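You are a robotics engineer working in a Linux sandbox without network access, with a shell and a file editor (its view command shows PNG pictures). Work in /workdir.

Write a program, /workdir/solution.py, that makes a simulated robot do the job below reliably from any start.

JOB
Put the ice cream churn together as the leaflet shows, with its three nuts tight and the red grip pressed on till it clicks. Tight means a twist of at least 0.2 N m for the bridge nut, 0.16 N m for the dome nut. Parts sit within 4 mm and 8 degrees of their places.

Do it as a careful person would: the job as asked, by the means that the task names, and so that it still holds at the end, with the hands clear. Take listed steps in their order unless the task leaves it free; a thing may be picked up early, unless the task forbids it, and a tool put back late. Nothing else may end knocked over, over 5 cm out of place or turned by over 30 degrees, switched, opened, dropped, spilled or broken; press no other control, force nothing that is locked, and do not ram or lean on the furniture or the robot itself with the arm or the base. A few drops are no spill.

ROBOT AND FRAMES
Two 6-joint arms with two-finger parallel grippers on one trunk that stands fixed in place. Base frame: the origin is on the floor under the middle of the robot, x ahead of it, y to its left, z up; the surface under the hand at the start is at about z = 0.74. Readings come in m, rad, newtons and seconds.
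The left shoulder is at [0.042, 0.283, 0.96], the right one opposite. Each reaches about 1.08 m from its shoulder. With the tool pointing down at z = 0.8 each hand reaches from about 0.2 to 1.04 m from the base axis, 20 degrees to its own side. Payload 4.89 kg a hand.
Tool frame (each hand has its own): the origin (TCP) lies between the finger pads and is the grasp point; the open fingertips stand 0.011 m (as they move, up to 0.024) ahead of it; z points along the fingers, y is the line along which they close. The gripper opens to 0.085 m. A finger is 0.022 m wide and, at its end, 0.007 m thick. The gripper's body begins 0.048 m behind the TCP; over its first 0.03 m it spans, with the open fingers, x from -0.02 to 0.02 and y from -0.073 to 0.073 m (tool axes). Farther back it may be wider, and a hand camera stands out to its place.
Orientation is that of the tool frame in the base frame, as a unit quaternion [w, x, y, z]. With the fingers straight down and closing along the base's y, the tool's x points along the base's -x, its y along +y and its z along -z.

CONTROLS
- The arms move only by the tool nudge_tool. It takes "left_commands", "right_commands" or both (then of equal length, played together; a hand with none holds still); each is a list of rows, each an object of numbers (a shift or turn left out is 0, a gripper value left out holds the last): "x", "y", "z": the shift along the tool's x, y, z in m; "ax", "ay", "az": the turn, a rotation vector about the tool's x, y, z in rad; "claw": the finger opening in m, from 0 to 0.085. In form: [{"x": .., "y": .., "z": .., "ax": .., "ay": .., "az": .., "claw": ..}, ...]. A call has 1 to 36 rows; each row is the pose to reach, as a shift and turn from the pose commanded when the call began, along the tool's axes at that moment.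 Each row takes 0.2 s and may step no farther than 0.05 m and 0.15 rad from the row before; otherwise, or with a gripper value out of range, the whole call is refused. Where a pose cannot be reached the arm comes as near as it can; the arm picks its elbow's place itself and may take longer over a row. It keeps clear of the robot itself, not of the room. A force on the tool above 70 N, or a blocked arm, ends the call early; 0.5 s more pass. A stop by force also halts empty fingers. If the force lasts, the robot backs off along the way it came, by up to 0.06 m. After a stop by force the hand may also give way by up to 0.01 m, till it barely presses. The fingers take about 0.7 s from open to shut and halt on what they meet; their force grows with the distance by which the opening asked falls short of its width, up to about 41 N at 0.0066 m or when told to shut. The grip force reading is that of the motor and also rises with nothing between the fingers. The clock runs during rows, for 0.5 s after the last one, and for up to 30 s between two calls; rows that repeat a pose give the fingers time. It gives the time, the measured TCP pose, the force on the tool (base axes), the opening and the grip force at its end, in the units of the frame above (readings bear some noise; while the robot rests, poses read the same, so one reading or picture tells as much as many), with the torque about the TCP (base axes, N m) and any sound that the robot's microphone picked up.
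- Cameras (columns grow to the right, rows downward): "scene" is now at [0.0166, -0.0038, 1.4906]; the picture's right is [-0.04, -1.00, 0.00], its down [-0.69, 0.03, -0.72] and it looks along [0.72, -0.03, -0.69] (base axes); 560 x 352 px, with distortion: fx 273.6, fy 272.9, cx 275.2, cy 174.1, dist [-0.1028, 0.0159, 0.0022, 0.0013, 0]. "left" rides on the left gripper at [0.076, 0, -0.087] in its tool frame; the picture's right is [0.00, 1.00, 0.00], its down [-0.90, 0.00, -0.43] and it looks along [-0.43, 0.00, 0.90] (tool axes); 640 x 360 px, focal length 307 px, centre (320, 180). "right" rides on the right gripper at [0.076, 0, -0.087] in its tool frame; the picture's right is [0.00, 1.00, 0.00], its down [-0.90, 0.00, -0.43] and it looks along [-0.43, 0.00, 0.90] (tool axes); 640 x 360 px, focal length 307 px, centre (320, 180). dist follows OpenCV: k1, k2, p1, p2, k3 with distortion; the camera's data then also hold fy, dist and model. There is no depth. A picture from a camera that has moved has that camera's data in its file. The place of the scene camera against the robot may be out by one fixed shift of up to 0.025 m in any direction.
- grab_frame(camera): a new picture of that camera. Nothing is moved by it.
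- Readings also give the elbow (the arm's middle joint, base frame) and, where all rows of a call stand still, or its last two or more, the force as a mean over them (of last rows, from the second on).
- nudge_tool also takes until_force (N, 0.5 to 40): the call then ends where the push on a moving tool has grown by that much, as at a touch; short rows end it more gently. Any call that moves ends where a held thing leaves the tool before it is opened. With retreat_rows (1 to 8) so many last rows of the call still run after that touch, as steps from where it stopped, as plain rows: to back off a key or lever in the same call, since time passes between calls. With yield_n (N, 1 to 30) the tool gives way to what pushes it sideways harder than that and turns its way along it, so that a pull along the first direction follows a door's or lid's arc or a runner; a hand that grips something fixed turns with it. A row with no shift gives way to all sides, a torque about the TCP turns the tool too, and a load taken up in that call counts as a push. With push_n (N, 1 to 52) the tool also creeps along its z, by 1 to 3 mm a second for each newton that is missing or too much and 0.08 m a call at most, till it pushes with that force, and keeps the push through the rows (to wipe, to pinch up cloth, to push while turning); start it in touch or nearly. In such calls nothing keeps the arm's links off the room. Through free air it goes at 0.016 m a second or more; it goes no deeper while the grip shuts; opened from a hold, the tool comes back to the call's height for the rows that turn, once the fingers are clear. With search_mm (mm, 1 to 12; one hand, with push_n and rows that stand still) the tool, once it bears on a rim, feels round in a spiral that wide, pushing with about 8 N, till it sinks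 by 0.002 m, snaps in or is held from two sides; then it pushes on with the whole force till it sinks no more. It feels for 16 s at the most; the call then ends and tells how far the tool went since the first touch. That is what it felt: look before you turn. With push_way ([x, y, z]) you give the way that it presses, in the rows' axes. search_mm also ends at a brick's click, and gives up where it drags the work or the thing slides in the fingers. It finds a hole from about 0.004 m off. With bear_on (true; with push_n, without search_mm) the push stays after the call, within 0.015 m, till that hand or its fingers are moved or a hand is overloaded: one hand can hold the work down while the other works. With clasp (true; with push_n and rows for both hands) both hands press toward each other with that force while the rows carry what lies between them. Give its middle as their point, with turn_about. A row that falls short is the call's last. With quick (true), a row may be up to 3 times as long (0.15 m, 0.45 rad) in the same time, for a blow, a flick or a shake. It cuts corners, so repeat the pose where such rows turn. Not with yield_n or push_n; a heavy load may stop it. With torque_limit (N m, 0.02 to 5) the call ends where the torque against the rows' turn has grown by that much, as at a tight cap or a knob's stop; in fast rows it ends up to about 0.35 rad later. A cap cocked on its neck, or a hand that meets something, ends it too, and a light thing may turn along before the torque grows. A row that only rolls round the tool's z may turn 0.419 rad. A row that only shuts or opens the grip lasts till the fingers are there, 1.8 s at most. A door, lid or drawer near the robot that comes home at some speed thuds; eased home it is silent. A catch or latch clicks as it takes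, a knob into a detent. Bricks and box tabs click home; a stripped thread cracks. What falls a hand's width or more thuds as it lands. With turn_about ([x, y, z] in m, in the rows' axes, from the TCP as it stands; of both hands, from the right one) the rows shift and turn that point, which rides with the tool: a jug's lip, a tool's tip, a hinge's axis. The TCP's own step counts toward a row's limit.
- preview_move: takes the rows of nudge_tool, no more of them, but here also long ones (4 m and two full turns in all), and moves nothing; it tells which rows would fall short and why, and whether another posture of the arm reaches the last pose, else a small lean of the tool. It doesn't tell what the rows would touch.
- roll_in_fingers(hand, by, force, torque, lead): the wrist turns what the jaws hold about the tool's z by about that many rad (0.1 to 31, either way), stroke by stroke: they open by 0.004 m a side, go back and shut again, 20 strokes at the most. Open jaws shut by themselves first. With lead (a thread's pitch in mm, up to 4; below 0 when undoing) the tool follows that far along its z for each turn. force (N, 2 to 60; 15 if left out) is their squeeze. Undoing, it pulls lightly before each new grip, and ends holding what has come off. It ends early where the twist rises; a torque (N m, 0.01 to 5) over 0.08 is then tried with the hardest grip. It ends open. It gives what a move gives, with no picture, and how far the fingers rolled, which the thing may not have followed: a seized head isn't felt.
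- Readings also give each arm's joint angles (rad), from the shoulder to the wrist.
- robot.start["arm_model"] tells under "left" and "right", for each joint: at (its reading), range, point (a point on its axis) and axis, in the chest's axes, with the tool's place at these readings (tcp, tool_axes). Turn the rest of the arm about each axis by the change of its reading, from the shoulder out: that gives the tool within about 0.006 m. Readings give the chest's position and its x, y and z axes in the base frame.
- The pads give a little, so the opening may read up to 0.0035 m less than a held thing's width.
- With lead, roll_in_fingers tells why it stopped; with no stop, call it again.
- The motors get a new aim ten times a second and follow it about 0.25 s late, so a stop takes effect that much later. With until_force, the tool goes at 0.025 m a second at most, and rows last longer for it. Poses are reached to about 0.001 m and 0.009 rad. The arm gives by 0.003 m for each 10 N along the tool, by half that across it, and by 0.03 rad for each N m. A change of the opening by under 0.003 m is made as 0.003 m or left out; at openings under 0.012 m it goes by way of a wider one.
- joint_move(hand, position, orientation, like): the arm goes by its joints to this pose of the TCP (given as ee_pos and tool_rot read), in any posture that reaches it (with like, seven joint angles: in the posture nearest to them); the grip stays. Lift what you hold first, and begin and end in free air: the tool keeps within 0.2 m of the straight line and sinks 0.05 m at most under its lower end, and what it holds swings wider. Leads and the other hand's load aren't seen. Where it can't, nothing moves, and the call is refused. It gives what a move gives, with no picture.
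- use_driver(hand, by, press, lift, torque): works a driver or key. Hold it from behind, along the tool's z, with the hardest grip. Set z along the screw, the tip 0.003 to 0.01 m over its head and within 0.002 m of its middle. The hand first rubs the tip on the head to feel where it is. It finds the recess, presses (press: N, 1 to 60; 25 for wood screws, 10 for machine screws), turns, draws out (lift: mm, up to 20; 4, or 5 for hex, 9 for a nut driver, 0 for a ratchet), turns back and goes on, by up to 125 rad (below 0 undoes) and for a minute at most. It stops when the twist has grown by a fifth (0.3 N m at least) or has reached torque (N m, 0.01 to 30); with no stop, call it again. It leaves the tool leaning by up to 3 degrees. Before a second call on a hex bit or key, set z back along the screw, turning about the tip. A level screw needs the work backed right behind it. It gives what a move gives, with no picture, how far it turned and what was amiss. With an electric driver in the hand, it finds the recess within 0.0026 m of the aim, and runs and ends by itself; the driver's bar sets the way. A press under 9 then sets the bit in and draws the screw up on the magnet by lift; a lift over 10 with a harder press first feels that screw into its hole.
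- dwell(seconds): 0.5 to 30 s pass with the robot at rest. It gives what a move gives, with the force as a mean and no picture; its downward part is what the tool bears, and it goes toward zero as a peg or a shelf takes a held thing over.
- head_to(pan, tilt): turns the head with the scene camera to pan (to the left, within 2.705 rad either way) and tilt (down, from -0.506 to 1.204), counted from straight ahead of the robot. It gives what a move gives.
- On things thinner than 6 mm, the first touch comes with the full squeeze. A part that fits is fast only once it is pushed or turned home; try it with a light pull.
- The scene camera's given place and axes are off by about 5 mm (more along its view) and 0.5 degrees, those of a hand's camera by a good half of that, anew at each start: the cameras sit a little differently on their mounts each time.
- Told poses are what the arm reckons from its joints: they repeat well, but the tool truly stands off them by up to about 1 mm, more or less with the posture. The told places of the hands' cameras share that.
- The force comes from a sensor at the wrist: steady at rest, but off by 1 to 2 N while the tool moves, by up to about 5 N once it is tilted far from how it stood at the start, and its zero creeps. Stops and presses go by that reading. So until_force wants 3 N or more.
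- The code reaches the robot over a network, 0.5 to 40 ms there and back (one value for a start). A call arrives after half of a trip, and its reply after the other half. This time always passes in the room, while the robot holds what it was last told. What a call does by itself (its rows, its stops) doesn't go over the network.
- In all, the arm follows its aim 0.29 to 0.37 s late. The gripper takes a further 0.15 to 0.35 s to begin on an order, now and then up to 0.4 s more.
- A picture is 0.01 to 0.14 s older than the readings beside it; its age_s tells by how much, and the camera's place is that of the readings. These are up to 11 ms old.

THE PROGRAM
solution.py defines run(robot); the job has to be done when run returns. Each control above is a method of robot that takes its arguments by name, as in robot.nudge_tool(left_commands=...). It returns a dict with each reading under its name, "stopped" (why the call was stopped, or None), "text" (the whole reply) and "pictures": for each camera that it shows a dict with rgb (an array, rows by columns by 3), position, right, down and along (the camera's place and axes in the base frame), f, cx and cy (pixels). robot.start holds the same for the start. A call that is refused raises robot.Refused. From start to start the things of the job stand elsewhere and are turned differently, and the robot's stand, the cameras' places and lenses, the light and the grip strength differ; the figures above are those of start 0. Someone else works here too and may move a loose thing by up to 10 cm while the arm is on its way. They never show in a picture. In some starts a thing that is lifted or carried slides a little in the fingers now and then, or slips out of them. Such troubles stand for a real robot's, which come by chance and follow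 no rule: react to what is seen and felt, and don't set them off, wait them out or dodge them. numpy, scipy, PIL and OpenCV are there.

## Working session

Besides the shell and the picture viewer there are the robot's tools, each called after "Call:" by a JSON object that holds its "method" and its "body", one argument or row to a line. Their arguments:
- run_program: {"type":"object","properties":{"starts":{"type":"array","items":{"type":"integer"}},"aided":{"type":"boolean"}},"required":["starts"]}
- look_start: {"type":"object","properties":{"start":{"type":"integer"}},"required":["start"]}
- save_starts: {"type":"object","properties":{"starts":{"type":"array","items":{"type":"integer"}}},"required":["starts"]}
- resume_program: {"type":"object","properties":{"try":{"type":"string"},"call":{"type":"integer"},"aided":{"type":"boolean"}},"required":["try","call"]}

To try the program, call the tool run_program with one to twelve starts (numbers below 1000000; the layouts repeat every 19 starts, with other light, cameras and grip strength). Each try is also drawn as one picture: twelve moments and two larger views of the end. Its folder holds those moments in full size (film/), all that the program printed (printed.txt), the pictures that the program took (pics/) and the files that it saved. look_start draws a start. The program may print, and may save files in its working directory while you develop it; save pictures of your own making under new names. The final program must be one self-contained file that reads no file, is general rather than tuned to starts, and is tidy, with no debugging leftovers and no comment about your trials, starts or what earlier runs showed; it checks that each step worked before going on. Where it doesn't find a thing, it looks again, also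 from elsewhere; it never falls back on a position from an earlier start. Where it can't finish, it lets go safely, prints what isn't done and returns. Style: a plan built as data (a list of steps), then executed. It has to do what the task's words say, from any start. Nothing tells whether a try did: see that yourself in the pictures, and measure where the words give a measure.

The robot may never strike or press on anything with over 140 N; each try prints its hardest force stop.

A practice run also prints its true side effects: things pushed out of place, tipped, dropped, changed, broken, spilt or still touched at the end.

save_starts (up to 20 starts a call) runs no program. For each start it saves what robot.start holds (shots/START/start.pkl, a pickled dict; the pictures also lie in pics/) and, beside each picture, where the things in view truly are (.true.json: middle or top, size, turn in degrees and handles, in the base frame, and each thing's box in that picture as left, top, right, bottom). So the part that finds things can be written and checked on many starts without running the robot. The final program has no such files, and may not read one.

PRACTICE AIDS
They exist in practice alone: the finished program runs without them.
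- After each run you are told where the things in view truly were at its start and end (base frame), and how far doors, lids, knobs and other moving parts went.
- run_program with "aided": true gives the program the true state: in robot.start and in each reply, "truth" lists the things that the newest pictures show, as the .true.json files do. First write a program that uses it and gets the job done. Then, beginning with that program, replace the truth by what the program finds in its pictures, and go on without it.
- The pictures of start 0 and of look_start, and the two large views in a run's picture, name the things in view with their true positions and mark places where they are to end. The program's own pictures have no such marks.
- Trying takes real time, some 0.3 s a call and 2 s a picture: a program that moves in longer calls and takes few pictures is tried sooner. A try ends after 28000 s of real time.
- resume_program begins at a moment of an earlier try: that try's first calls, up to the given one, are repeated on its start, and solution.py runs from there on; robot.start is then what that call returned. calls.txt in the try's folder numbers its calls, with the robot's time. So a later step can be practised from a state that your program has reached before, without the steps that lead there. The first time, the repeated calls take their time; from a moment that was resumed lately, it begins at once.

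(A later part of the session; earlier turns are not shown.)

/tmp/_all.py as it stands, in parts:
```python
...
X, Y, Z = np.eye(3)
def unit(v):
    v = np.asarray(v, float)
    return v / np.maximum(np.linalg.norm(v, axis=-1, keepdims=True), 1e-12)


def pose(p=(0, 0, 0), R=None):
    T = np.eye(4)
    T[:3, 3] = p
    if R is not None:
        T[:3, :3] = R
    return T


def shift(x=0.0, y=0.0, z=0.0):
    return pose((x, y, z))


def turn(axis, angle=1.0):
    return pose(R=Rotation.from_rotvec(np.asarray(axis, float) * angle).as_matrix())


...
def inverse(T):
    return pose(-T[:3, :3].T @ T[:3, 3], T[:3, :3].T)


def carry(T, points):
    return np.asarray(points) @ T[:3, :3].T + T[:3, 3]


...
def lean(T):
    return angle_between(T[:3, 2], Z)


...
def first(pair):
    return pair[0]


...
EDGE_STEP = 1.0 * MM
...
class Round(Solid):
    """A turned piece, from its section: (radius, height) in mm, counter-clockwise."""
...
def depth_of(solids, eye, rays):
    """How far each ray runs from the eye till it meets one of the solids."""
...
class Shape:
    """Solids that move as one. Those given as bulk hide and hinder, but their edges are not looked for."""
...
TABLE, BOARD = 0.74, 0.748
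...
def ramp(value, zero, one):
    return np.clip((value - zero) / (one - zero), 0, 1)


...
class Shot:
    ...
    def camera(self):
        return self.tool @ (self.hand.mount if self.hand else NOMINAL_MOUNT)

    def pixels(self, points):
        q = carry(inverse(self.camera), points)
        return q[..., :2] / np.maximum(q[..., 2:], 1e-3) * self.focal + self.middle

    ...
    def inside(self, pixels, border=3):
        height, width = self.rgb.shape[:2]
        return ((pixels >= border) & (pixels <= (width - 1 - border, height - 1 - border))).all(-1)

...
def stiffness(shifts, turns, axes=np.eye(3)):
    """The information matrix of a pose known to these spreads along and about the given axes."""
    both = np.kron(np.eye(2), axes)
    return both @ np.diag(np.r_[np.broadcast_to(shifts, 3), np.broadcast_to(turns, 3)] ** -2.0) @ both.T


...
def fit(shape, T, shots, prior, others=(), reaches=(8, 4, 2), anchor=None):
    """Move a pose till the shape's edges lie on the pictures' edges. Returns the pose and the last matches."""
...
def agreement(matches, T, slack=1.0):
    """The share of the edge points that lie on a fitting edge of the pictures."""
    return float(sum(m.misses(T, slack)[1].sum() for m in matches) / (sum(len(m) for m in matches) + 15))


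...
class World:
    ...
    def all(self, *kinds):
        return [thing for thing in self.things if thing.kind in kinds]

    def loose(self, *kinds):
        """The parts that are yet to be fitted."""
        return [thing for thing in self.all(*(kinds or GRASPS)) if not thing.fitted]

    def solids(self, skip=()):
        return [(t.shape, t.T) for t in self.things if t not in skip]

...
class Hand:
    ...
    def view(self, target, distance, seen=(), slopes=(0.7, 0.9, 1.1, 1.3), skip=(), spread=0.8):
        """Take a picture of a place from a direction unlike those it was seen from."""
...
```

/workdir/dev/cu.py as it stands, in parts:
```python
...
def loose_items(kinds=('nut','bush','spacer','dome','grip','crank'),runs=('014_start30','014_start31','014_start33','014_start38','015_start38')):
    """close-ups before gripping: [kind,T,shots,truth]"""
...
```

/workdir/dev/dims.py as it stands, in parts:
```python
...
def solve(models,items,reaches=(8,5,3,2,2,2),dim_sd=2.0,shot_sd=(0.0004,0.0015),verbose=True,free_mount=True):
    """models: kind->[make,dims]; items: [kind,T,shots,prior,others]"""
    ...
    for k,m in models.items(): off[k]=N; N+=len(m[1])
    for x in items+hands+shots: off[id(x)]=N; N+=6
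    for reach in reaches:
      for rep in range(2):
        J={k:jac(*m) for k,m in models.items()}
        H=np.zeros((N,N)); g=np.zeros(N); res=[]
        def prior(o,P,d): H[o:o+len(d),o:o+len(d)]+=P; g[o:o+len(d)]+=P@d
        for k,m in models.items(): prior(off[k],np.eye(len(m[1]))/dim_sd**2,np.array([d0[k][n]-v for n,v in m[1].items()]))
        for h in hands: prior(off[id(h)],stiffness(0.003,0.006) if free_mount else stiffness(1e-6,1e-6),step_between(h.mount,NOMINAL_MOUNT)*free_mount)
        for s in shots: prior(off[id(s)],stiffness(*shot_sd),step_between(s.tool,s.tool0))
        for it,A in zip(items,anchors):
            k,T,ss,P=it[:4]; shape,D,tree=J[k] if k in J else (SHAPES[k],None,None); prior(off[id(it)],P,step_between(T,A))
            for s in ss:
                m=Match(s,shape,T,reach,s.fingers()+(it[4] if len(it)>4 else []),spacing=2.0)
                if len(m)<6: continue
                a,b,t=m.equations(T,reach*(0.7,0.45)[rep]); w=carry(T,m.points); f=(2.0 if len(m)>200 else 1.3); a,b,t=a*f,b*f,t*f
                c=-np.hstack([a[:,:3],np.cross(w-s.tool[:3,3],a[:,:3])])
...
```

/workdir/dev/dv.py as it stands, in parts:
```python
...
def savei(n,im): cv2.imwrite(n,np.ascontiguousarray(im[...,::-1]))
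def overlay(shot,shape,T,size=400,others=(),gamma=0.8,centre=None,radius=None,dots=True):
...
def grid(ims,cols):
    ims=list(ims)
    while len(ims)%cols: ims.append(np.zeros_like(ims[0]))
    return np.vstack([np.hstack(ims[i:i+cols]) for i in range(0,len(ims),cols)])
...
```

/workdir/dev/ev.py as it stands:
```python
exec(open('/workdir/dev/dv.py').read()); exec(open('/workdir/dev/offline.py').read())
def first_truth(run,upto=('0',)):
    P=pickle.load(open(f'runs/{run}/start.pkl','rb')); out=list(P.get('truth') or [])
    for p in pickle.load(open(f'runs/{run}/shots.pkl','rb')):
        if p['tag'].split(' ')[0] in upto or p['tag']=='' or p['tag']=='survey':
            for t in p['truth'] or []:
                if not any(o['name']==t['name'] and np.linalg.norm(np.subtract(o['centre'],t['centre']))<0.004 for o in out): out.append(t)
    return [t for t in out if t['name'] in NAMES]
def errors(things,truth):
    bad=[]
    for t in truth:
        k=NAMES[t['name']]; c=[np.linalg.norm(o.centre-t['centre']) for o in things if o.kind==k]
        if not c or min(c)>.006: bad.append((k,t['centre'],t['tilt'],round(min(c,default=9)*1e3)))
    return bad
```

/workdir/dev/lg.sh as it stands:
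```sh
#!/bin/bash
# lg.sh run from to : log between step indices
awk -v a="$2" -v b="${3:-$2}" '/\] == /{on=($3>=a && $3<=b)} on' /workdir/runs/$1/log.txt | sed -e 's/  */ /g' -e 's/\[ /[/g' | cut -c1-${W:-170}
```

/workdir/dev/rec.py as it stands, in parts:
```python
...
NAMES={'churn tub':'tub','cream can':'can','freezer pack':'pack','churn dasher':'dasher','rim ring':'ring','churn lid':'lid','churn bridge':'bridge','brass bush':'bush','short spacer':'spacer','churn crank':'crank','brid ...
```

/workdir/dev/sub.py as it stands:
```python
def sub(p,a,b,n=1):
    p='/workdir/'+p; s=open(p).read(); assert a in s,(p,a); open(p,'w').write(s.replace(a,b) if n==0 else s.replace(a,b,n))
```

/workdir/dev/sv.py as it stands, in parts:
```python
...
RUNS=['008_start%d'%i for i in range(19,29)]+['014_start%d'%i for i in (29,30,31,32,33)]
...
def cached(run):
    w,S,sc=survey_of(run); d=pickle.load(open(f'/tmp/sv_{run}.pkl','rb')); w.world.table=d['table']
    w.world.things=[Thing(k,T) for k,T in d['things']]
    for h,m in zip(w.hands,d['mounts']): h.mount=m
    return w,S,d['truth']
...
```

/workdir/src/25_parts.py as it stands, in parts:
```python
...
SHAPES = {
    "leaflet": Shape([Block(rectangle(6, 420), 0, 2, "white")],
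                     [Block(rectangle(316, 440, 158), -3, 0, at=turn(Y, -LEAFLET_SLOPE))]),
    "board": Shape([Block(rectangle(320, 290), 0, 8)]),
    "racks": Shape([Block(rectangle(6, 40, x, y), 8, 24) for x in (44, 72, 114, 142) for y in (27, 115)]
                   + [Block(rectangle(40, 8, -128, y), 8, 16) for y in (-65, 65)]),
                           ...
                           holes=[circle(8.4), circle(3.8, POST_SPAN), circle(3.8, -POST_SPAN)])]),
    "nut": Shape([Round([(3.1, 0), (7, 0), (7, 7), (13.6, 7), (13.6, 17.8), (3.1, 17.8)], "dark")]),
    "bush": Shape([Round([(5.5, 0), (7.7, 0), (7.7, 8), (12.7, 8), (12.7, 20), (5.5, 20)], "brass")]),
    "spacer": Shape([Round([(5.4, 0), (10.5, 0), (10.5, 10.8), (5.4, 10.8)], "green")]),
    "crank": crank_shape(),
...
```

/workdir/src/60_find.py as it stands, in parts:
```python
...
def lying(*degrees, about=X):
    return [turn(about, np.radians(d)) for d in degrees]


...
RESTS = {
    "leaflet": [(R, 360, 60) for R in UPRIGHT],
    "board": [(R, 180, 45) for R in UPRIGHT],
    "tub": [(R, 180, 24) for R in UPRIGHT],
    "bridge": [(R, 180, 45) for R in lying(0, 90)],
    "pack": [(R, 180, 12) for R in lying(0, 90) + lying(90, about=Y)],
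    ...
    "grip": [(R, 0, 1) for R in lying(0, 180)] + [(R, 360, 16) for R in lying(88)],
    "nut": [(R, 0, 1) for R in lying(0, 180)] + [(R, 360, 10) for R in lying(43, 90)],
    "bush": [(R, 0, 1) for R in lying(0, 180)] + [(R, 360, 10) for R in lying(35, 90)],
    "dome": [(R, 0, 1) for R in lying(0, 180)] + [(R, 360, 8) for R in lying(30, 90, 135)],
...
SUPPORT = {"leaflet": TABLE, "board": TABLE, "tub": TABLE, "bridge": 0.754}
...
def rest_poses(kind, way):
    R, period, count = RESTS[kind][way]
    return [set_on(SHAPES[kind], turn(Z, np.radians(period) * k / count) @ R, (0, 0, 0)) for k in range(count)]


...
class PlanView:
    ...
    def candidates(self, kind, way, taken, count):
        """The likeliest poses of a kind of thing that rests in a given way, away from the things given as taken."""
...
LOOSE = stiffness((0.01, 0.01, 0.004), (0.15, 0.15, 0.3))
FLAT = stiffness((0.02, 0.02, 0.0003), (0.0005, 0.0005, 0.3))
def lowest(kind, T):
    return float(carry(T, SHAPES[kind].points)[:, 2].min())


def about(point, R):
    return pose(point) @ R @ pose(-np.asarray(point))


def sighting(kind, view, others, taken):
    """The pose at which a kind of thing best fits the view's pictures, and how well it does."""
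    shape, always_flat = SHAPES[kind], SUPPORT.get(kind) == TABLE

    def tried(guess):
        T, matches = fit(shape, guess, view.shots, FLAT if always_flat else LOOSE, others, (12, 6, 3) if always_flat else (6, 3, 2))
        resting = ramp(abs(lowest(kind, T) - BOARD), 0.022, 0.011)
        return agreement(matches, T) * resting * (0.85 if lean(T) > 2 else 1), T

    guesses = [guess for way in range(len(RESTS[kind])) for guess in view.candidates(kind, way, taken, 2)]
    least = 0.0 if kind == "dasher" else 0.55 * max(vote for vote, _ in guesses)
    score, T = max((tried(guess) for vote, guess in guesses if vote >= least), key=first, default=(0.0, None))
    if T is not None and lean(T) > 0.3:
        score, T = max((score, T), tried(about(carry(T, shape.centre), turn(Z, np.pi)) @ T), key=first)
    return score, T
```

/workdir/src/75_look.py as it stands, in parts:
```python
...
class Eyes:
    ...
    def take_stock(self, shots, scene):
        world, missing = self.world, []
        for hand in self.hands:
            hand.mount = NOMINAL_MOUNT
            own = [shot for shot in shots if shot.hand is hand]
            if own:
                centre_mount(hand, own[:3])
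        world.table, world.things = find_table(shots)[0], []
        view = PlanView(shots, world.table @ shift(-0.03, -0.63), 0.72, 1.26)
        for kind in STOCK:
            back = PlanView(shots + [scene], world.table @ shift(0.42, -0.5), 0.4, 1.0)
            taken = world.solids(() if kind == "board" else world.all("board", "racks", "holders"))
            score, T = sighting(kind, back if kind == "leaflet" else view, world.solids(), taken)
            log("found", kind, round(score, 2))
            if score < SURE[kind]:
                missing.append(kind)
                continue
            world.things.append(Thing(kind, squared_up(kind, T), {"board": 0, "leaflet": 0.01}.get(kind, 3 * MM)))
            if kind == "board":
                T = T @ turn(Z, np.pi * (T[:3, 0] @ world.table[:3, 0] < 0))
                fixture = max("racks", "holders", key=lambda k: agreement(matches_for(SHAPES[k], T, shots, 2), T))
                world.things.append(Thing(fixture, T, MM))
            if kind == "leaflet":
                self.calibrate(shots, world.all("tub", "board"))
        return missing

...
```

View /workdir/v/a.png

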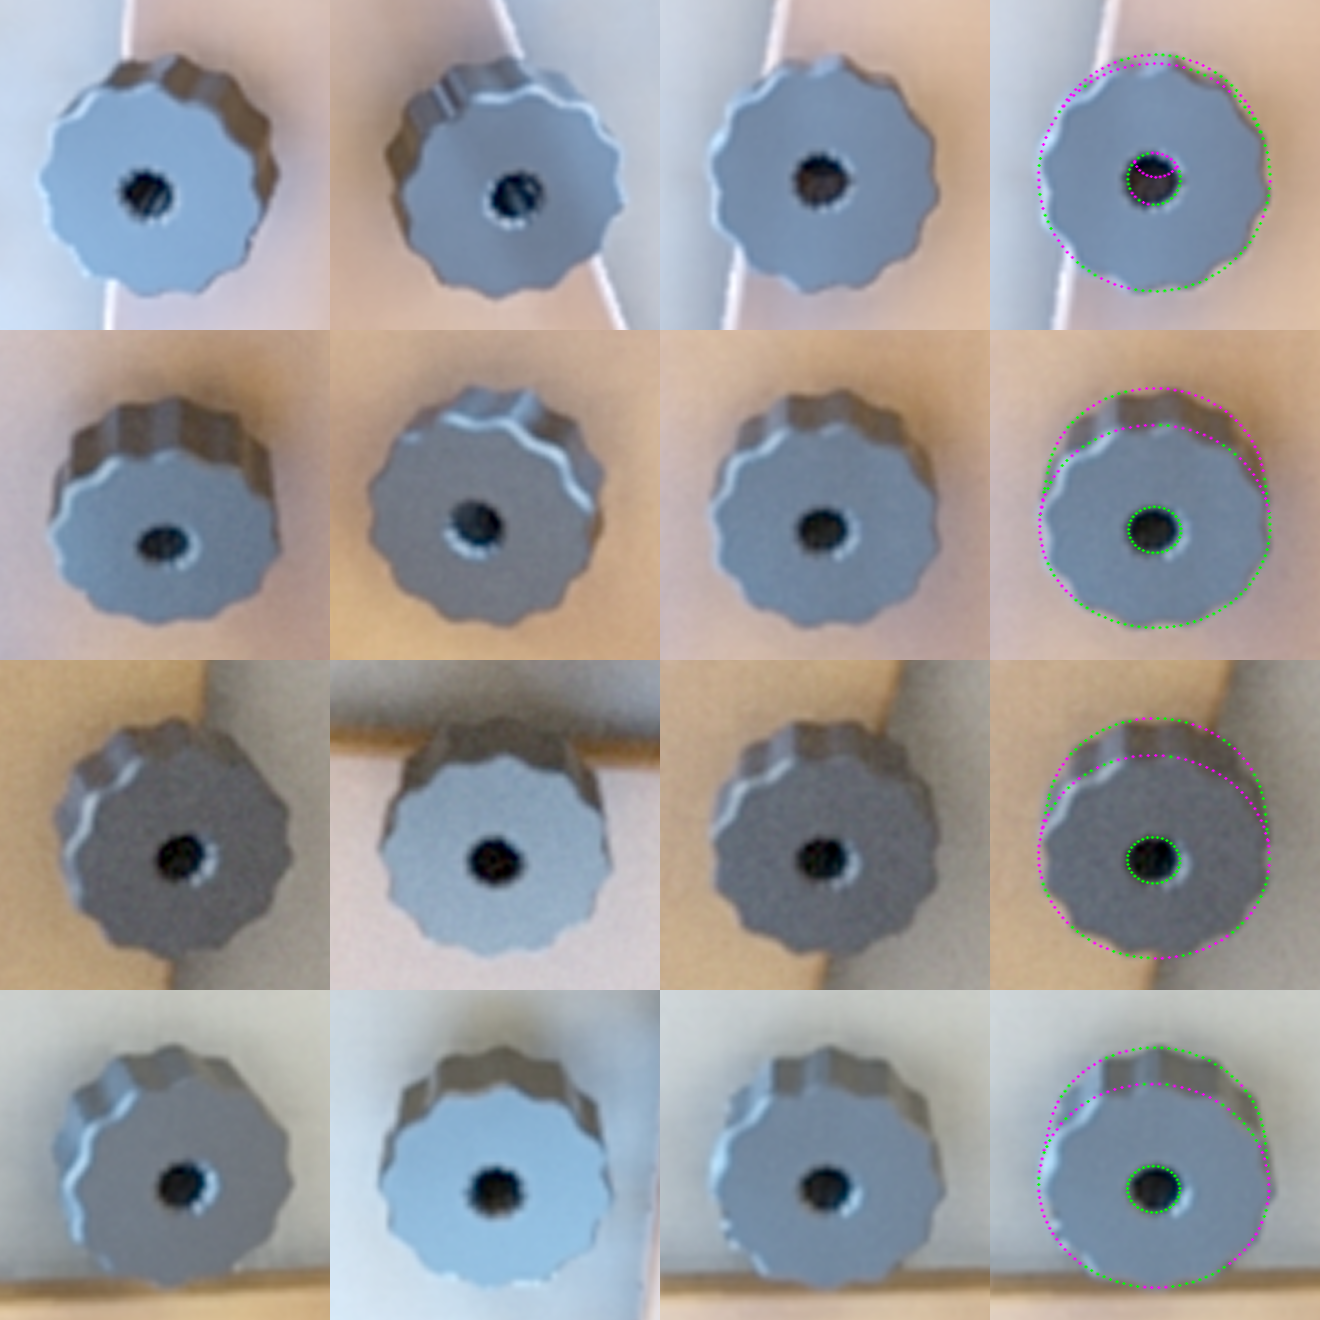

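```bash
cd /workdir; cat > /tmp/t.py <<'E'
exec(open('/workdir/dev/dims.py').read()); exec(open('/workdir/dev/cu.py').read())
its=loose_items()
class Fixed(Round):
    pass
import math
def mk(section,paint):
    return Shape([Round(section,paint)])
EDGE_STEP0=EDGE_STEP
models={
 'nut':[lambda hole,neck,nh,rb,rt,h: mk([(hole,0),(neck,0),(neck,nh),(rb,nh),(rt,h),(hole,h)],'dark'),dict(hole=3.1,neck=7,nh=7,rb=13.3,rt=13.0,h=17.8)],
 'bush':[lambda hole,neck,nh,rb,rt,h: mk([(hole,0),(neck,0),(neck,nh),(rb,nh),(rt,h),(hole,h)],'brass'),dict(hole=5.5,neck=7.7,nh=8,rb=12.7,rt=12.5,h=20)],
 'spacer':[lambda hole,rb,rt,h: mk([(hole,0),(rb,0),(rt,h),(hole,h)],'green'),dict(hole=5.4,rb=10.5,rt=10.4,h=10.8)],
}
items=[]
for k,T,ss,t,run in its:
    if k in models:
        flat=t['tilt']<2
        if flat:
            floor=min((TABLE,BOARD),key=lambda z:abs(z-t['foot_top_z'][0]))
            T=pose((*T[:2,3],floor))
            print(k,run,t['centre'],t['size'],t['foot_top_z'])
        items.append([k,T,ss,stiffness((.002,.002,.0003),(.001,.001,.001)) if flat else stiffness(.002,(.1,.1,.1)),[]])
solve(models,items,reaches=(2,2,1.5,1.5),dim_sd=0.7,free_mount=True,shot_sd=(0.0003,0.001))
E
sed -i 's/prior(off\[id(h)\],stiffness(0.003,0.006) if free_mount else stiffness(1e-6,1e-6),step_between(h.mount,NOMINAL_MOUNT)\*free_mount)/prior(off[id(h)],stiffness(0.003,0.006) if free_mount else stiffness(1e-6,1e-6),step_between(h.mount,NOMINAL_MOUNT)*free_mount)/' dev/dims.py; sed -i 's/free_mount=True,shot_sd/free_mount=False,shot_sd/' /tmp/t.py; python3 /tmp/t.py 2>&1 | grep -v "^left\|^right"
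```

```text
nut 014_start30 [0.733, -0.423, 0.757] [0.028, 0.028, 0.018] [0.748, 0.766]
nut 014_start30 [0.797, -0.347, 0.757] [0.028, 0.028, 0.018] [0.748, 0.766]
bush 014_start30 [0.719, -0.211, 0.758] [0.026, 0.025, 0.02] [0.748, 0.768]
spacer 014_start30 [0.805, -0.258, 0.754] [0.021, 0.021, 0.012] [0.748, 0.759]
nut 014_start31 [0.74, -0.347, 0.757] [0.028, 0.028, 0.018] [0.748, 0.766]
nut 014_start33 [0.64, -0.235, 0.757] [0.028, 0.028, 0.018] [0.748, 0.766]
bush 014_start33 [0.759, -0.309, 0.758] [0.026, 0.025, 0.02] [0.748, 0.768]
nut 014_start38 [0.612, -0.241, 0.749] [0.028, 0.028, 0.018] [0.74, 0.758]
nut 014_start38 [0.717, -0.193, 0.757] [0.028, 0.028, 0.018] [0.748, 0.766]
bush 014_start38 [0.674, -0.292, 0.758] [0.026, 0.025, 0.02] [0.748, 0.768]
spacer 014_start38 [0.815, -0.339, 0.754] [0.021, 0.021, 0.012] [0.748, 0.759]
nut hole=3.00(0.02) neck=7.01(0.28) nh=7.60(0.19) rb=13.69(0.03) rt=13.26(0.02) h=17.75(0.17)
bush hole=5.28(0.03) neck=7.48(0.20) nh=8.24(0.28) rb=12.64(0.07) rt=12.92(0.03) h=19.39(0.23)
spacer hole=5.41(0.03) rb=10.14(0.05) rt=10.41(0.03) h=11.10(0.10)
shot rms [0.14  0.128 0.116 0.126 0.111 0.02 ] agree 0.5390983953301157
```

```bash
cd /workdir; python3 - <<'E'
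exec(open('dev/sub.py').read())
s=open('src/60_find.py').read()
a=s.index('def sighting(')
s=s[:a]+'''def floor_under(point, things):
    """The height of the table, or of what stands low on it, at a place."""
    eye, down = np.array([*point[:2], 1.0]), -Z[None]
    tops = [1.0 - depth_of(shape.solids, carry(inverse(T), eye), down @ T[:3, :3])[0] for shape, T in things]
    return max(top for top in [TABLE] + tops if top < TABLE + 0.03)


def best_fit(kind, guesses, shots, others):
    """The pose near one of the guesses at which a resting thing fits the pictures best, after how well it does."""
    shape, always_flat = SHAPES[kind], SUPPORT.get(kind) == TABLE

    def tried(guess):
        T, matches = fit(shape, guess, shots, FLAT if always_flat else LOOSE, others, (12, 6, 3) if always_flat else (6, 3, 2))
        resting = ramp(abs(lowest(kind, T) - max(BOARD, lowest(kind, guess))), 0.022, 0.011)
        return agreement(matches, T) * resting * (0.85 if lean(T) > 2 else 1), T

    score, T = max(map(tried, guesses), key=first)
    if lean(T) > 0.3:
        score, T = max((score, T), tried(about(carry(T, shape.centre), turn(Z, np.pi)) @ T), key=first)
    return score, T


def all_rests(kind, point, others):
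    place = shift(*point[:2], floor_under(point, others))
    return [place @ T for way in range(len(RESTS[kind])) for T in rest_poses(kind, way)]


def sightings(kind, view, others, taken):
    """The places where a kind of thing may be, as (score, pose), the likeliest first."""
    shape, places = SHAPES[kind], []
    guesses = sorted((guess for way in range(len(RESTS[kind])) for guess in view.candidates(kind, way, taken, 2)), key=first)[::-1]
    for vote, T in guesses:
        if kind == "dasher" or vote >= 0.55 * guesses[0][0]:
            middle = carry(T, shape.centre)
            same = [group for point, group in places if np.linalg.norm((point - middle)[:2]) < 0.012]
            if same:
                same[0].append(T)
            else:
                places.append((middle, [T] + (all_rests(kind, middle, others) if shape.radius < 0.025 and len(places) < 4 else [])))
    return sorted((best_fit(kind, group, view.shots, others) for _, group in places), key=first)[::-1] or [(0.0, np.eye(4))]


'''
open('src/60_find.py','w').write(s)
sub('src/60_find.py','''[(R, 360, 10) for R in lying(43, 90)]''','''[(R, 360, 14) for R in lying(43, 90)]''')
sub('src/60_find.py','''[(R, 360, 10) for R in lying(35, 90)]''','''[(R, 360, 14) for R in lying(35, 90)]''')
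sub('src/25_parts.py','[(3.1, 0), (7, 0), (7, 7), (13.6, 7), (13.6, 17.8), (3.1, 17.8)]','[(3, 0), (7, 0), (7, 7.4), (13.6, 7.4), (13.25, 17.8), (3, 17.8)]')
sub('src/25_parts.py','[(5.5, 0), (7.7, 0), (7.7, 8), (12.7, 8), (12.7, 20), (5.5, 20)]','[(5.3, 0), (7.6, 0), (7.6, 8), (12.7, 8), (12.85, 19.6), (5.3, 19.6)]')
sub('src/25_parts.py','[(5.4, 0), (10.5, 0), (10.5, 10.8), (5.4, 10.8)]','[(5.4, 0), (10.35, 0), (10.35, 11), (5.4, 11)]')
sub('src/75_look.py','score, T = sighting(kind, back if kind == "leaflet" else view, world.solids(), taken)','score, T = sightings(kind, back if kind == "leaflet" else view, world.solids(), taken)[0]')
E
(OMP_NUM_THREADS=1 python3 dev/sv.py go 008_start{19..26} > /tmp/sv1.txt 2>&1 &) ; OMP_NUM_THREADS=1 python3 dev/sv.py go 008_start{27,28} 014_start{29..33} > /tmp/sv2.txt 2>&1; sleep 60; cat /tmp/sv1.txt /tmp/sv2.txt | cut -c1-300
```

```text
008_start19 66 missing [] [] 16 can 0.62 dasher 0.44 crank 0.65 grip 0.59 bush 0.47 dome 0.49 spacer 0.58 nut 0.61 nut 0.53
008_start20 61 missing [] [] 16 can 0.60 dasher 0.44 crank 0.51 grip 0.51 bush 0.51 dome 0.42 spacer 0.52 nut 0.52 nut 0.28
008_start21 57 missing [] [] 17 can 0.61 dasher 0.51 crank 0.64 grip 0.48 bush 0.47 dome 0.48 spacer 0.55 nut 0.54 nut 0.54
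008_start22 58 missing [] [] 16 can 0.61 dasher 0.41 crank 0.61 grip 0.53 bush 0.58 dome 0.37 spacer 0.56 nut 0.61 nut 0.58
008_start23 59 missing [] [] 16 can 0.56 dasher 0.45 crank 0.65 grip 0.55 bush 0.55 dome 0.42 spacer 0.59 nut 0.60 nut 0.54
008_start24 60 missing [] [('dome', [0.924, -0.472, 0.758], 0, 313)] 16 can 0.61 dasher 0.43 crank 0.52 grip 0.51 bush 0.58 dome 0.50 spacer 0.44 nut 0.55 nut 0.53
008_start25 56 missing [] [] 17 can 0.57 dasher 0.42 crank 0.54 grip 0.52 bush 0.55 dome 0.38 spacer 0.48 nut 0.57 nut 0.55
008_start27 62 missing [] [] 16 can 0.53 dasher 0.34 crank 0.54 grip 0.45 bush 0.45 dome 0.34 spacer 0.43 nut 0.52 nut 0.49
008_start28 59 missing [] [('nut', [0.631, -0.438, 0.751], 43, 301)] 16 can 0.59 dasher 0.49 crank 0.62 grip 0.60 bush 0.50 dome 0.46 spacer 0.52 nut 0.58 nut 0.38
014_start29 61 missing [] [] 16 can 0.65 dasher 0.49 crank 0.61 grip 0.55 bush 0.53 dome 0.41 spacer 0.56 nut 0.62 nut 0.38
014_start30 61 missing [] [] 16 can 0.60 dasher 0.46 crank 0.58 grip 0.46 bush 0.50 dome 0.40 spacer 0.55 nut 0.54 nut 0.49
014_start31 59 missing [] [('dome', [0.821, -0.386, 0.758], 0, 8)] 16 can 0.64 dasher 0.46 crank 0.56 grip 0.56 bush 0.35 dome 0.41 spacer 0.45 nut 0.58 nut 0.38
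014_start32 57 missing [] [] 16 can 0.58 dasher 0.44 crank 0.63 grip 0.53 bush 0.41 dome 0.44 spacer 0.45 nut 0.56 nut 0.54
014_start33 58 missing [] [] 17 can 0.57 dasher 0.43 crank 0.57 grip 0.51 bush 0.43 dome 0.36 spacer 0.52 nut 0.49 nut 0.48
```

```bash
cd /workdir; cat > /tmp/t.py <<'E'
exec(open('/workdir/dev/cu.py').read())
ims=[]
for run,kind in (('008_start24','dome'),('008_start28','nut'),('014_start31','dome')):
    w,S,tr=cached(run); th=w.world.all(kind)[-1]; sh=th.shape; T=th.T
    print(run,th.centre,round(np.degrees(lean(T))),lowest(kind,T),[(t['name'],t['centre']) for t in tr if np.linalg.norm(t['centre']-th.centre)<.06])
    ss=sorted([s for s in S if s.inside(s.pixels(carry(T,sh.centre)),3)],key=lambda s:np.linalg.norm(s.camera[:3,3]-T[:3,3]))
    row=[overlay(s,sh,T,240,radius=.03) for s in ss[:5]]
    ims+=row+[np.zeros((240,240,3),np.uint8)]*(5-len(row))
savei('v/a.png',grid(ims,5))
E
python3 /tmp/t.py
```

```text
008_start24 [ 0.62  -0.399  0.765] 13 0.753052478909472 [('brass bush', [0.622, -0.398, 0.758])]
008_start28 [0.864 0.349 0.762] 23 0.7513355452365162 [('freezer pack', [0.863, 0.338, 0.795])]
014_start31 [ 0.82  -0.389  0.751] 73 0.73731735991133 [('dome nut', [0.821, -0.386, 0.758])]
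```

View /workdir/v/a.png

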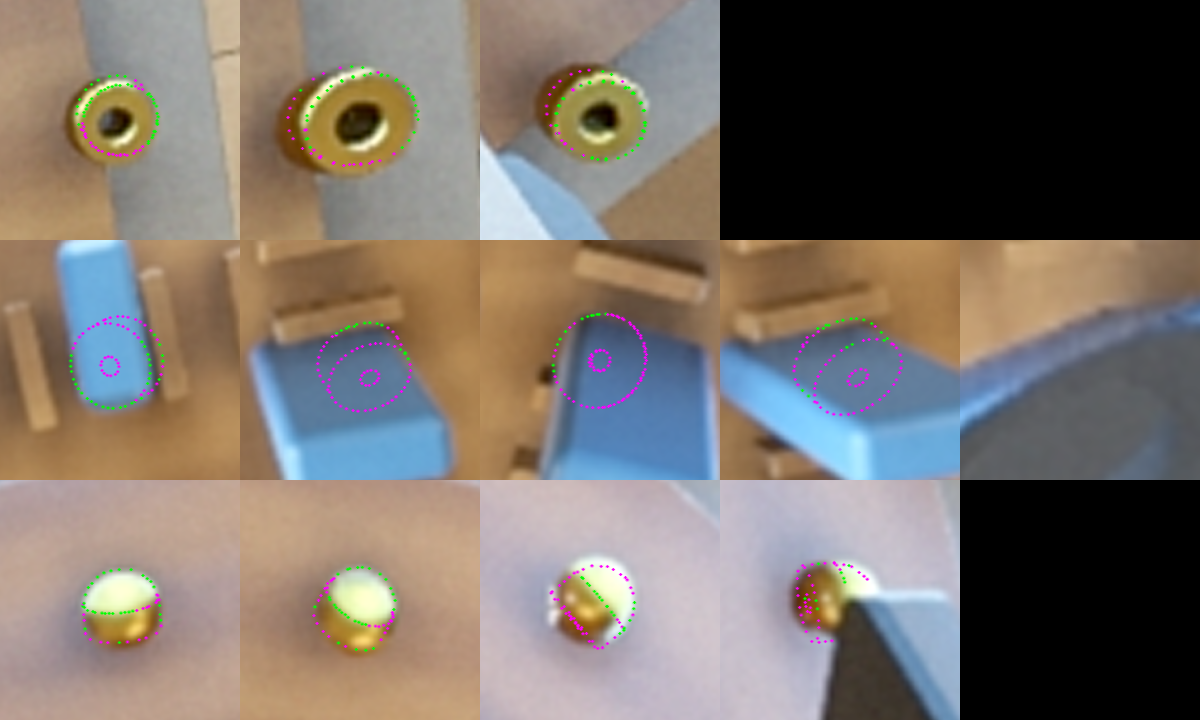

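```bash
cd /workdir; python3 - <<'E'
exec(open('dev/sub.py').read())
s=open('src/60_find.py').read()
a=s.index('def floor_under('); b=s.index('def sightings(')
s=s[:a]+'''def tops_at(points, things):
    """How high the table, or the things on it, stand at the given places."""
    eye = points.mean(0) + 3 * Z
    rays = unit(points - eye)
    depths = [depth_of(shape.solids, carry(inverse(T), eye), rays @ T[:3, :3]) for shape, T in things]
    return np.max([np.full(len(points), TABLE)] + [eye[2] + depth * rays[:, 2] for depth in depths], 0)


def plausibility(kind, T, others):
    """One for a pose at which a thing rests on what is under it, less if it is sunk into that, floats or is overturned."""
    skin = carry(T, SHAPES[kind].skin)
    clear = skin[:, 2] - tops_at(skin, others)
    return ramp(np.percentile(clear, 25), -0.006, -0.002) * ramp(clear.min(), 0.018, 0.009) * (0.85 if lean(T) > 2 else 1)


def best_fit(kind, guesses, shots, others):
    """The pose near one of the guesses at which a resting thing fits the pictures best, after how well it does."""
    shape, always_flat = SHAPES[kind], SUPPORT.get(kind) == TABLE

    def tried(guess):
        T, matches = fit(shape, guess, shots, FLAT if always_flat else LOOSE, others, (12, 6, 3) if always_flat else (6, 3, 2))
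        return agreement(matches, T) * (1 if always_flat else plausibility(kind, T, others)), T

    score, T = max(map(tried, guesses), key=first)
    if lean(T) > 0.3:
        score, T = max((score, T), tried(about(carry(T, shape.centre), turn(Z, np.pi)) @ T), key=first)
    return score, T


def all_rests(kind, point, others):
    floor = min(tops_at(point[None], others)[0], TABLE + 0.03)
    return [shift(*point[:2], floor) @ T for way in range(len(RESTS[kind])) for T in rest_poses(kind, way)]


'''+s[b:]
open('src/60_find.py','w').write(s)
E
(OMP_NUM_THREADS=1 python3 dev/sv.py go 008_start{19..25} > /tmp/sv1.txt 2>&1 &) ; OMP_NUM_THREADS=1 python3 dev/sv.py go 008_start{26,27,28} 014_start{29..33} > /tmp/sv2.txt 2>&1; cat /tmp/sv1.txt /tmp/sv2.txt | cut -c1-300
```

```text
008_start19 68 missing [] [] 16 can 0.62 dasher 0.44 crank 0.65 grip 0.59 bush 0.47 dome 0.49 spacer 0.58 nut 0.61 nut 0.53
008_start20 63 missing [] [] 16 can 0.60 dasher 0.44 crank 0.51 grip 0.51 bush 0.51 dome 0.42 spacer 0.52 nut 0.52 nut 0.28
008_start21 60 missing [] [] 17 can 0.61 dasher 0.51 crank 0.64 grip 0.48 bush 0.47 dome 0.48 spacer 0.55 nut 0.54 nut 0.54
008_start22 63 missing [] [] 16 can 0.61 dasher 0.41 crank 0.61 grip 0.53 bush 0.58 dome 0.37 spacer 0.56 nut 0.61 nut 0.58
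008_start23 62 missing [] [] 16 can 0.56 dasher 0.45 crank 0.65 grip 0.55 bush 0.55 dome 0.42 spacer 0.59 nut 0.60 nut 0.54
008_start24 65 missing [] [('dome', [0.924, -0.472, 0.758], 0, 312)] 16 can 0.61 dasher 0.43 crank 0.52 grip 0.51 bush 0.58 dome 0.44 spacer 0.44 nut 0.55 nut 0.53
008_start25 54 missing [] [] 17 can 0.57 dasher 0.42 crank 0.54 grip 0.52 bush 0.55 dome 0.38 spacer 0.48 nut 0.57 nut 0.55
008_start26 64 missing [] [] 17 can 0.59 dasher 0.48 crank 0.61 grip 0.58 bush 0.50 dome 0.47 spacer 0.58 nut 0.58 nut 0.57
008_start27 61 missing [] [] 16 can 0.53 dasher 0.34 crank 0.54 grip 0.45 bush 0.45 dome 0.34 spacer 0.43 nut 0.52 nut 0.49
008_start28 61 missing [] [] 16 can 0.59 dasher 0.49 crank 0.62 grip 0.60 bush 0.50 dome 0.46 spacer 0.52 nut 0.58 nut 0.29
014_start29 64 missing [] [] 16 can 0.65 dasher 0.49 crank 0.61 grip 0.55 bush 0.53 dome 0.41 spacer 0.56 nut 0.62 nut 0.38
014_start30 63 missing [] [] 16 can 0.60 dasher 0.46 crank 0.58 grip 0.46 bush 0.50 dome 0.40 spacer 0.55 nut 0.54 nut 0.49
014_start31 64 missing [] [('dome', [0.821, -0.386, 0.758], 0, 8)] 16 can 0.64 dasher 0.46 crank 0.56 grip 0.56 bush 0.35 dome 0.41 spacer 0.45 nut 0.58 nut 0.38
014_start32 53 missing [] [] 16 can 0.58 dasher 0.44 crank 0.63 grip 0.53 bush 0.41 dome 0.44 spacer 0.45 nut 0.56 nut 0.54
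014_start33 56 missing [] [] 17 can 0.57 dasher 0.43 crank 0.57 grip 0.51 bush 0.43 dome 0.36 spacer 0.52 nut 0.49 nut 0.48
```

```bash
cd /workdir; cat > /tmp/t.py <<'E'
exec(open('/workdir/dev/cu.py').read())
import collections
R=collections.defaultdict(list)
for run in RUNS:
    w,S,tr=cached(run)
    for th in w.world.loose():
        others=w.world.solids([th]); sk=th.skin; c=(sk[:,2]-tops_at(sk,others))*1e3
        err=min(np.linalg.norm(t['centre']-th.centre) for t in tr if NAMES[t['name']]==th.kind)
        p=np.percentile(c,(0,5,10,25)).round(1)
        if err>.006 or p[2]<-1.5 or p[0]>2.5: print(run,th.kind,round(err*1e3),round(np.degrees(lean(th.T))),p)
E
python3 /tmp/t.py
```

```text
008_start19 bridge 1 1 [5.6 5.9 6.2 7.2]Traceback (most recent call last):
  File "/tmp/t.py", line 8, in <module>
    err=min(np.linalg.norm(t['centre']-th.centre) for t in tr if NAMES[t['name']]==th.kind)
ValueError: min() iterable argument is empty
```

```bash
cd /workdir; sed -i "s/err=min(np.linalg.norm(t\['centre'\]-th.centre) for t in tr if NAMES\[t\['name'\]\]==th.kind)/err=min([np.linalg.norm(t['centre']-th.centre) for t in tr if NAMES[t['name']]==th.kind],default=0)/; s/or p\[0\]>2.5:/or (p[0]>2.5 and th.kind!='bridge'):/" /tmp/t.py; python3 /tmp/t.py
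```

```text
008_start21 spacer 2 6 [-2.5 -2.2 -1.9 -0.9]
008_start24 bush 0 4 [-27.2 -25.6 -24.3 -19.5]
008_start24 dome 312 19 [-15.1 -13.3 -11.   -4.8]
008_start28 nut 6 5 [-3.9 -3.4 -2.8  2. ]
014_start30 dasher 1 0 [ 2.7  8.2 18.2 28.3]
014_start31 dome 8 73 [-9.4 -7.3 -6.1 -1.9]
014_start32 dasher 1 0 [ 2.6  8.1 18.1 28.2]
014_start33 crank 2 1 [-2.1 -2.  -1.9 -1.6]
```

```bash
cd /workdir; sed -i 's/ramp(np.percentile(clear, 25), -0.006, -0.002)/ramp(np.percentile(clear, 10), -0.0065, -0.003)/' src/60_find.py; grep -c neighbour runs/014*/log.txt; grep -h neighbour runs/014*/log.txt | head -20; W=200 dev/lg.sh 014_start29 4 6 | head -40; W=200 dev/lg.sh 014_start32 2 2 | head -30;  W=200 dev/lg.sh 014_start38 15 15 | head -40; grep -h aside runs/014*/log.txt
```

```text
runs/014_start29/log.txt:0
runs/014_start30/log.txt:0
runs/014_start31/log.txt:2
runs/014_start32/log.txt:0
runs/014_start33/log.txt:0
runs/014_start38/log.txt:1
[331] neighbour bush 0.81 0.19
[599] neighbour dome 1.0 0.2
[26] neighbour dome 1.0 0.2
[97] == 4 put freezer pack 2 into a pocket real 341 sim 215
[101] locate pack 0.67 0.67 [0.7746 0.5452 0.7624] 90 0.7405
[101] aside pack 0 [0.925 0.115 0.74 ]
[103] pregrasp pack 0.72 [-0.1 -0.2 -0.2 -4.9 4.5 2.8]
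[106] gripped None 18.0 17.6 [0.2 0.3 0.1 -4.1 -4.6 -1.5] [-0.6 -0.6 -2.7]
[109] hold pack 0.81 [-0.6 -0.3 0.9 2.6 -17.3 1.9] first 0.81 old 0.67
[111] set down row 9 (left): F [0.4 -0.1 1. 3. -1.6 -0.7] [0.1 0.9 -0.6]
[118] locate pack 0.67 0.72 [0.9247 0.1161 0.7868] 0 0.7394
[118] TROUBLE no grasp on the pack was found
[122] locate pack 0.72 0.71 [0.9246 0.117 0.7858] 0 0.7384
[122] TROUBLE no grasp on the pack was found
[126] locate pack 0.68 0.71 [0.9246 0.1163 0.7869] 0 0.7395
[126] TROUBLE no grasp on the pack was found
[130] locate pack 0.72 0.76 [0.9244 0.1166 0.787 ] 0 0.7396
[130] TROUBLE no grasp on the pack was found
[130] {'nudge_tool': (84, 259), 'grab_frame': (46, 38)} cpu 83
[48] == 2 put the can into the tub real 226 sim 131
[52] locate can 0.62 0.62 [0.949 0.2086 0.7957] 10 0.7397
[52] move left 0.0 [21, 30]
[56] pregrasp can 0.63 [-0.2 0.5 -0.3 3.9 1.5 -1.7]
[59] gripped None 6.7 3.4 [-0.1 -0.1 0. 2.4 -1.1 -0.9] [0.7 -1.1 1.3]
[61] TROUBLE the fingers missed the can
[67] locate can 0.58 0.59 [0.9494 0.2091 0.7951] 10 0.739
[67] move left 0.0 [21, 30]
[70] pregrasp can 0.66 [-0.4 -0.1 -0.4 1.1 0.8 2.6]
[73] gripped None 6.7 3.4 [0.1 -0.2 0.2 1.5 0.1 -1.3] [0.6 -1. 1.3]
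[75] TROUBLE the fingers missed the can
[81] locate can 0.56 0.57 [0.9499 0.2089 0.7949] 10 0.739
[81] move left 0.0 [21, 30]
[84] pregrasp can 0.69 [-0.4 0. 0.2 -2.1 0.7 1.2]
[87] gripped None 6.7 3.4 [-0.3 -0.5 0.1 -2.9 3.5 0.7] [1. -1.3 0.8]
[89] TROUBLE the fingers missed the can
[95] locate can 0.53 0.55 [0.9506 0.2084 0.7944] 10 0.7384
[95] move left 0.0 [21, 30]
[98] pregrasp can 0.67 [-0.4 -0.4 0.4 -10.1 -0.5 3.3]
[101] gripped None 6.5 3.4 [-0.2 0.2 0.2 7.1 0.7 -2.8] [0.9 -1.4 0.8]
[103] TROUBLE the fingers missed the can
[104] {'nudge_tool': (74, 202), 'grab_frame': (30, 23)} cpu 52
[550] == 15 put the bush into the bridge real 2187 sim 1368
[554] locate bush 0.52 0.58 [0.6744 -0.2921 0.7585] 0 0.7485
[554] move right 0.0 [0, 0]
[556] pregrasp bush 0.56 [0.1 0.2 -0.2 15.6 -6.3 -1.2]
[559] gripped None 24.8 25.4 [-0.2 -0.3 -0.1 -3.5 -1.5 -5.4] [0.3 -0.9 0.1]
[560] LOST {'stopped': 'stopped in row 6 (right hand): the held thing left the tool; the commanded pose is now the measured one', 't': 1387.8, 'stopped in row 6 (right hand)': 'the held thing left the
[560] TROUBLE the bush has slipped out of the fingers
[567] search bush 0.18 0.48
[571] locate bush 0.52 0.62 [0.6762 -0.2922 0.7579] 0 0.7479
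[571] move right 0.0 [0, 0]
[573] pregrasp bush 0.57 [0.1 -0.1 -0.1 3.1 -5.2 0.7]
[576] gripped None 25.3 25.4 [0. 0.2 0.2 -1.3 -0.8 -4.4] [0.4 -0.8 -0.2]
[578] LOST {'stopped': 'stopped in row 5 (right hand): the held thing left the tool; the commanded pose is now the measured one', 't': 1417.6, 'stopped in row 5 (right hand)': 'the held thing left the
[578] TROUBLE the bush has slipped out of the fingers
[584] search bush 0.18 0.21
[592] search bush 0.35 0.21
[615] search bush None 0.24
[615] TROUBLE the bush is not to be seen
[623] search bush 0.18 0.26
[631] search bush 0.35 0.26
[656] search bush None 0.34
[660] locate bush 0.46 0.5 [0.6758 -0.2135 0.761 ] 88 0.7483
[660] aside bush 0 [0.665 -0.405 0.748]
[662] pregrasp bush 0.43 [-0. 0.2 -0.5 -7.6 -6.8 -2.4]
[665] gripped None 26.0 25.4 [-0.3 0.1 0.4 0.4 -2.8 2.4] [-0.5 0.7 0.1]
[668] hold bush 0.61 [0.3 -0.1 -0.9 -7.6 -11.4 -23.2] first 0.61 old 0.5
[670] set down row 9 (right): F [0.2 -0.1 1. 1.3 -0.6 1.3] [0.2 -1.7 -1.1]
[676] locate bush 0.42 0.52 [0.6654 -0.4049 0.7574] 0 0.7474
[676] move right 0.0 [0, 0]
[678] pregrasp bush 0.55 [-0.1 -0.1 -0.1 -4.9 -1.3 0.9]
[681] gripped None 24.8 25.4 [-0. 0.5 0.1 -2.7 4.4 -0.9] [0.8 -0.8 -0.1]
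[687] hold bush 0.57 [-0.2 0.1 -0.1 -19.6 -37.6 -4. ] first 0.57 old 0.49
[687] seat bridge 0.69 [-0.2 -0.2 -0.5 0.2 0.6 1.5] [0.698 0.0665 0.8795]
[687] seat dasher 0.4 [0.4 0.9 -0.5 5.5 -4.8 10.3] [0.6996 0.0662 0.7583]
[691] peck row 4 (right): F 0.5 [0.6 0.3 0. -1.1 -3.3 1.7] [-0.4 -0.6 0.9]
[692] hold bush 0.49 [-0.5 -0.1 0.3 12.7 -19. 1.3] first 0.49 old 0.44
[697] confirm bush 0.54 [1. -0.1 1.1 -34.3 -64.7 -0.1] 1.1 4.2
[101] aside pack 0 [0.925 0.115 0.74 ]
[23] aside ring 0 [ 0.685 -0.245  0.748]
[171] aside pack 0 [0.765 0.235 0.748]
[472] aside spacer 35 [ 0.6419 -0.205   0.746 ]
[660] aside bush 0 [ 0.665 -0.405  0.748]
```

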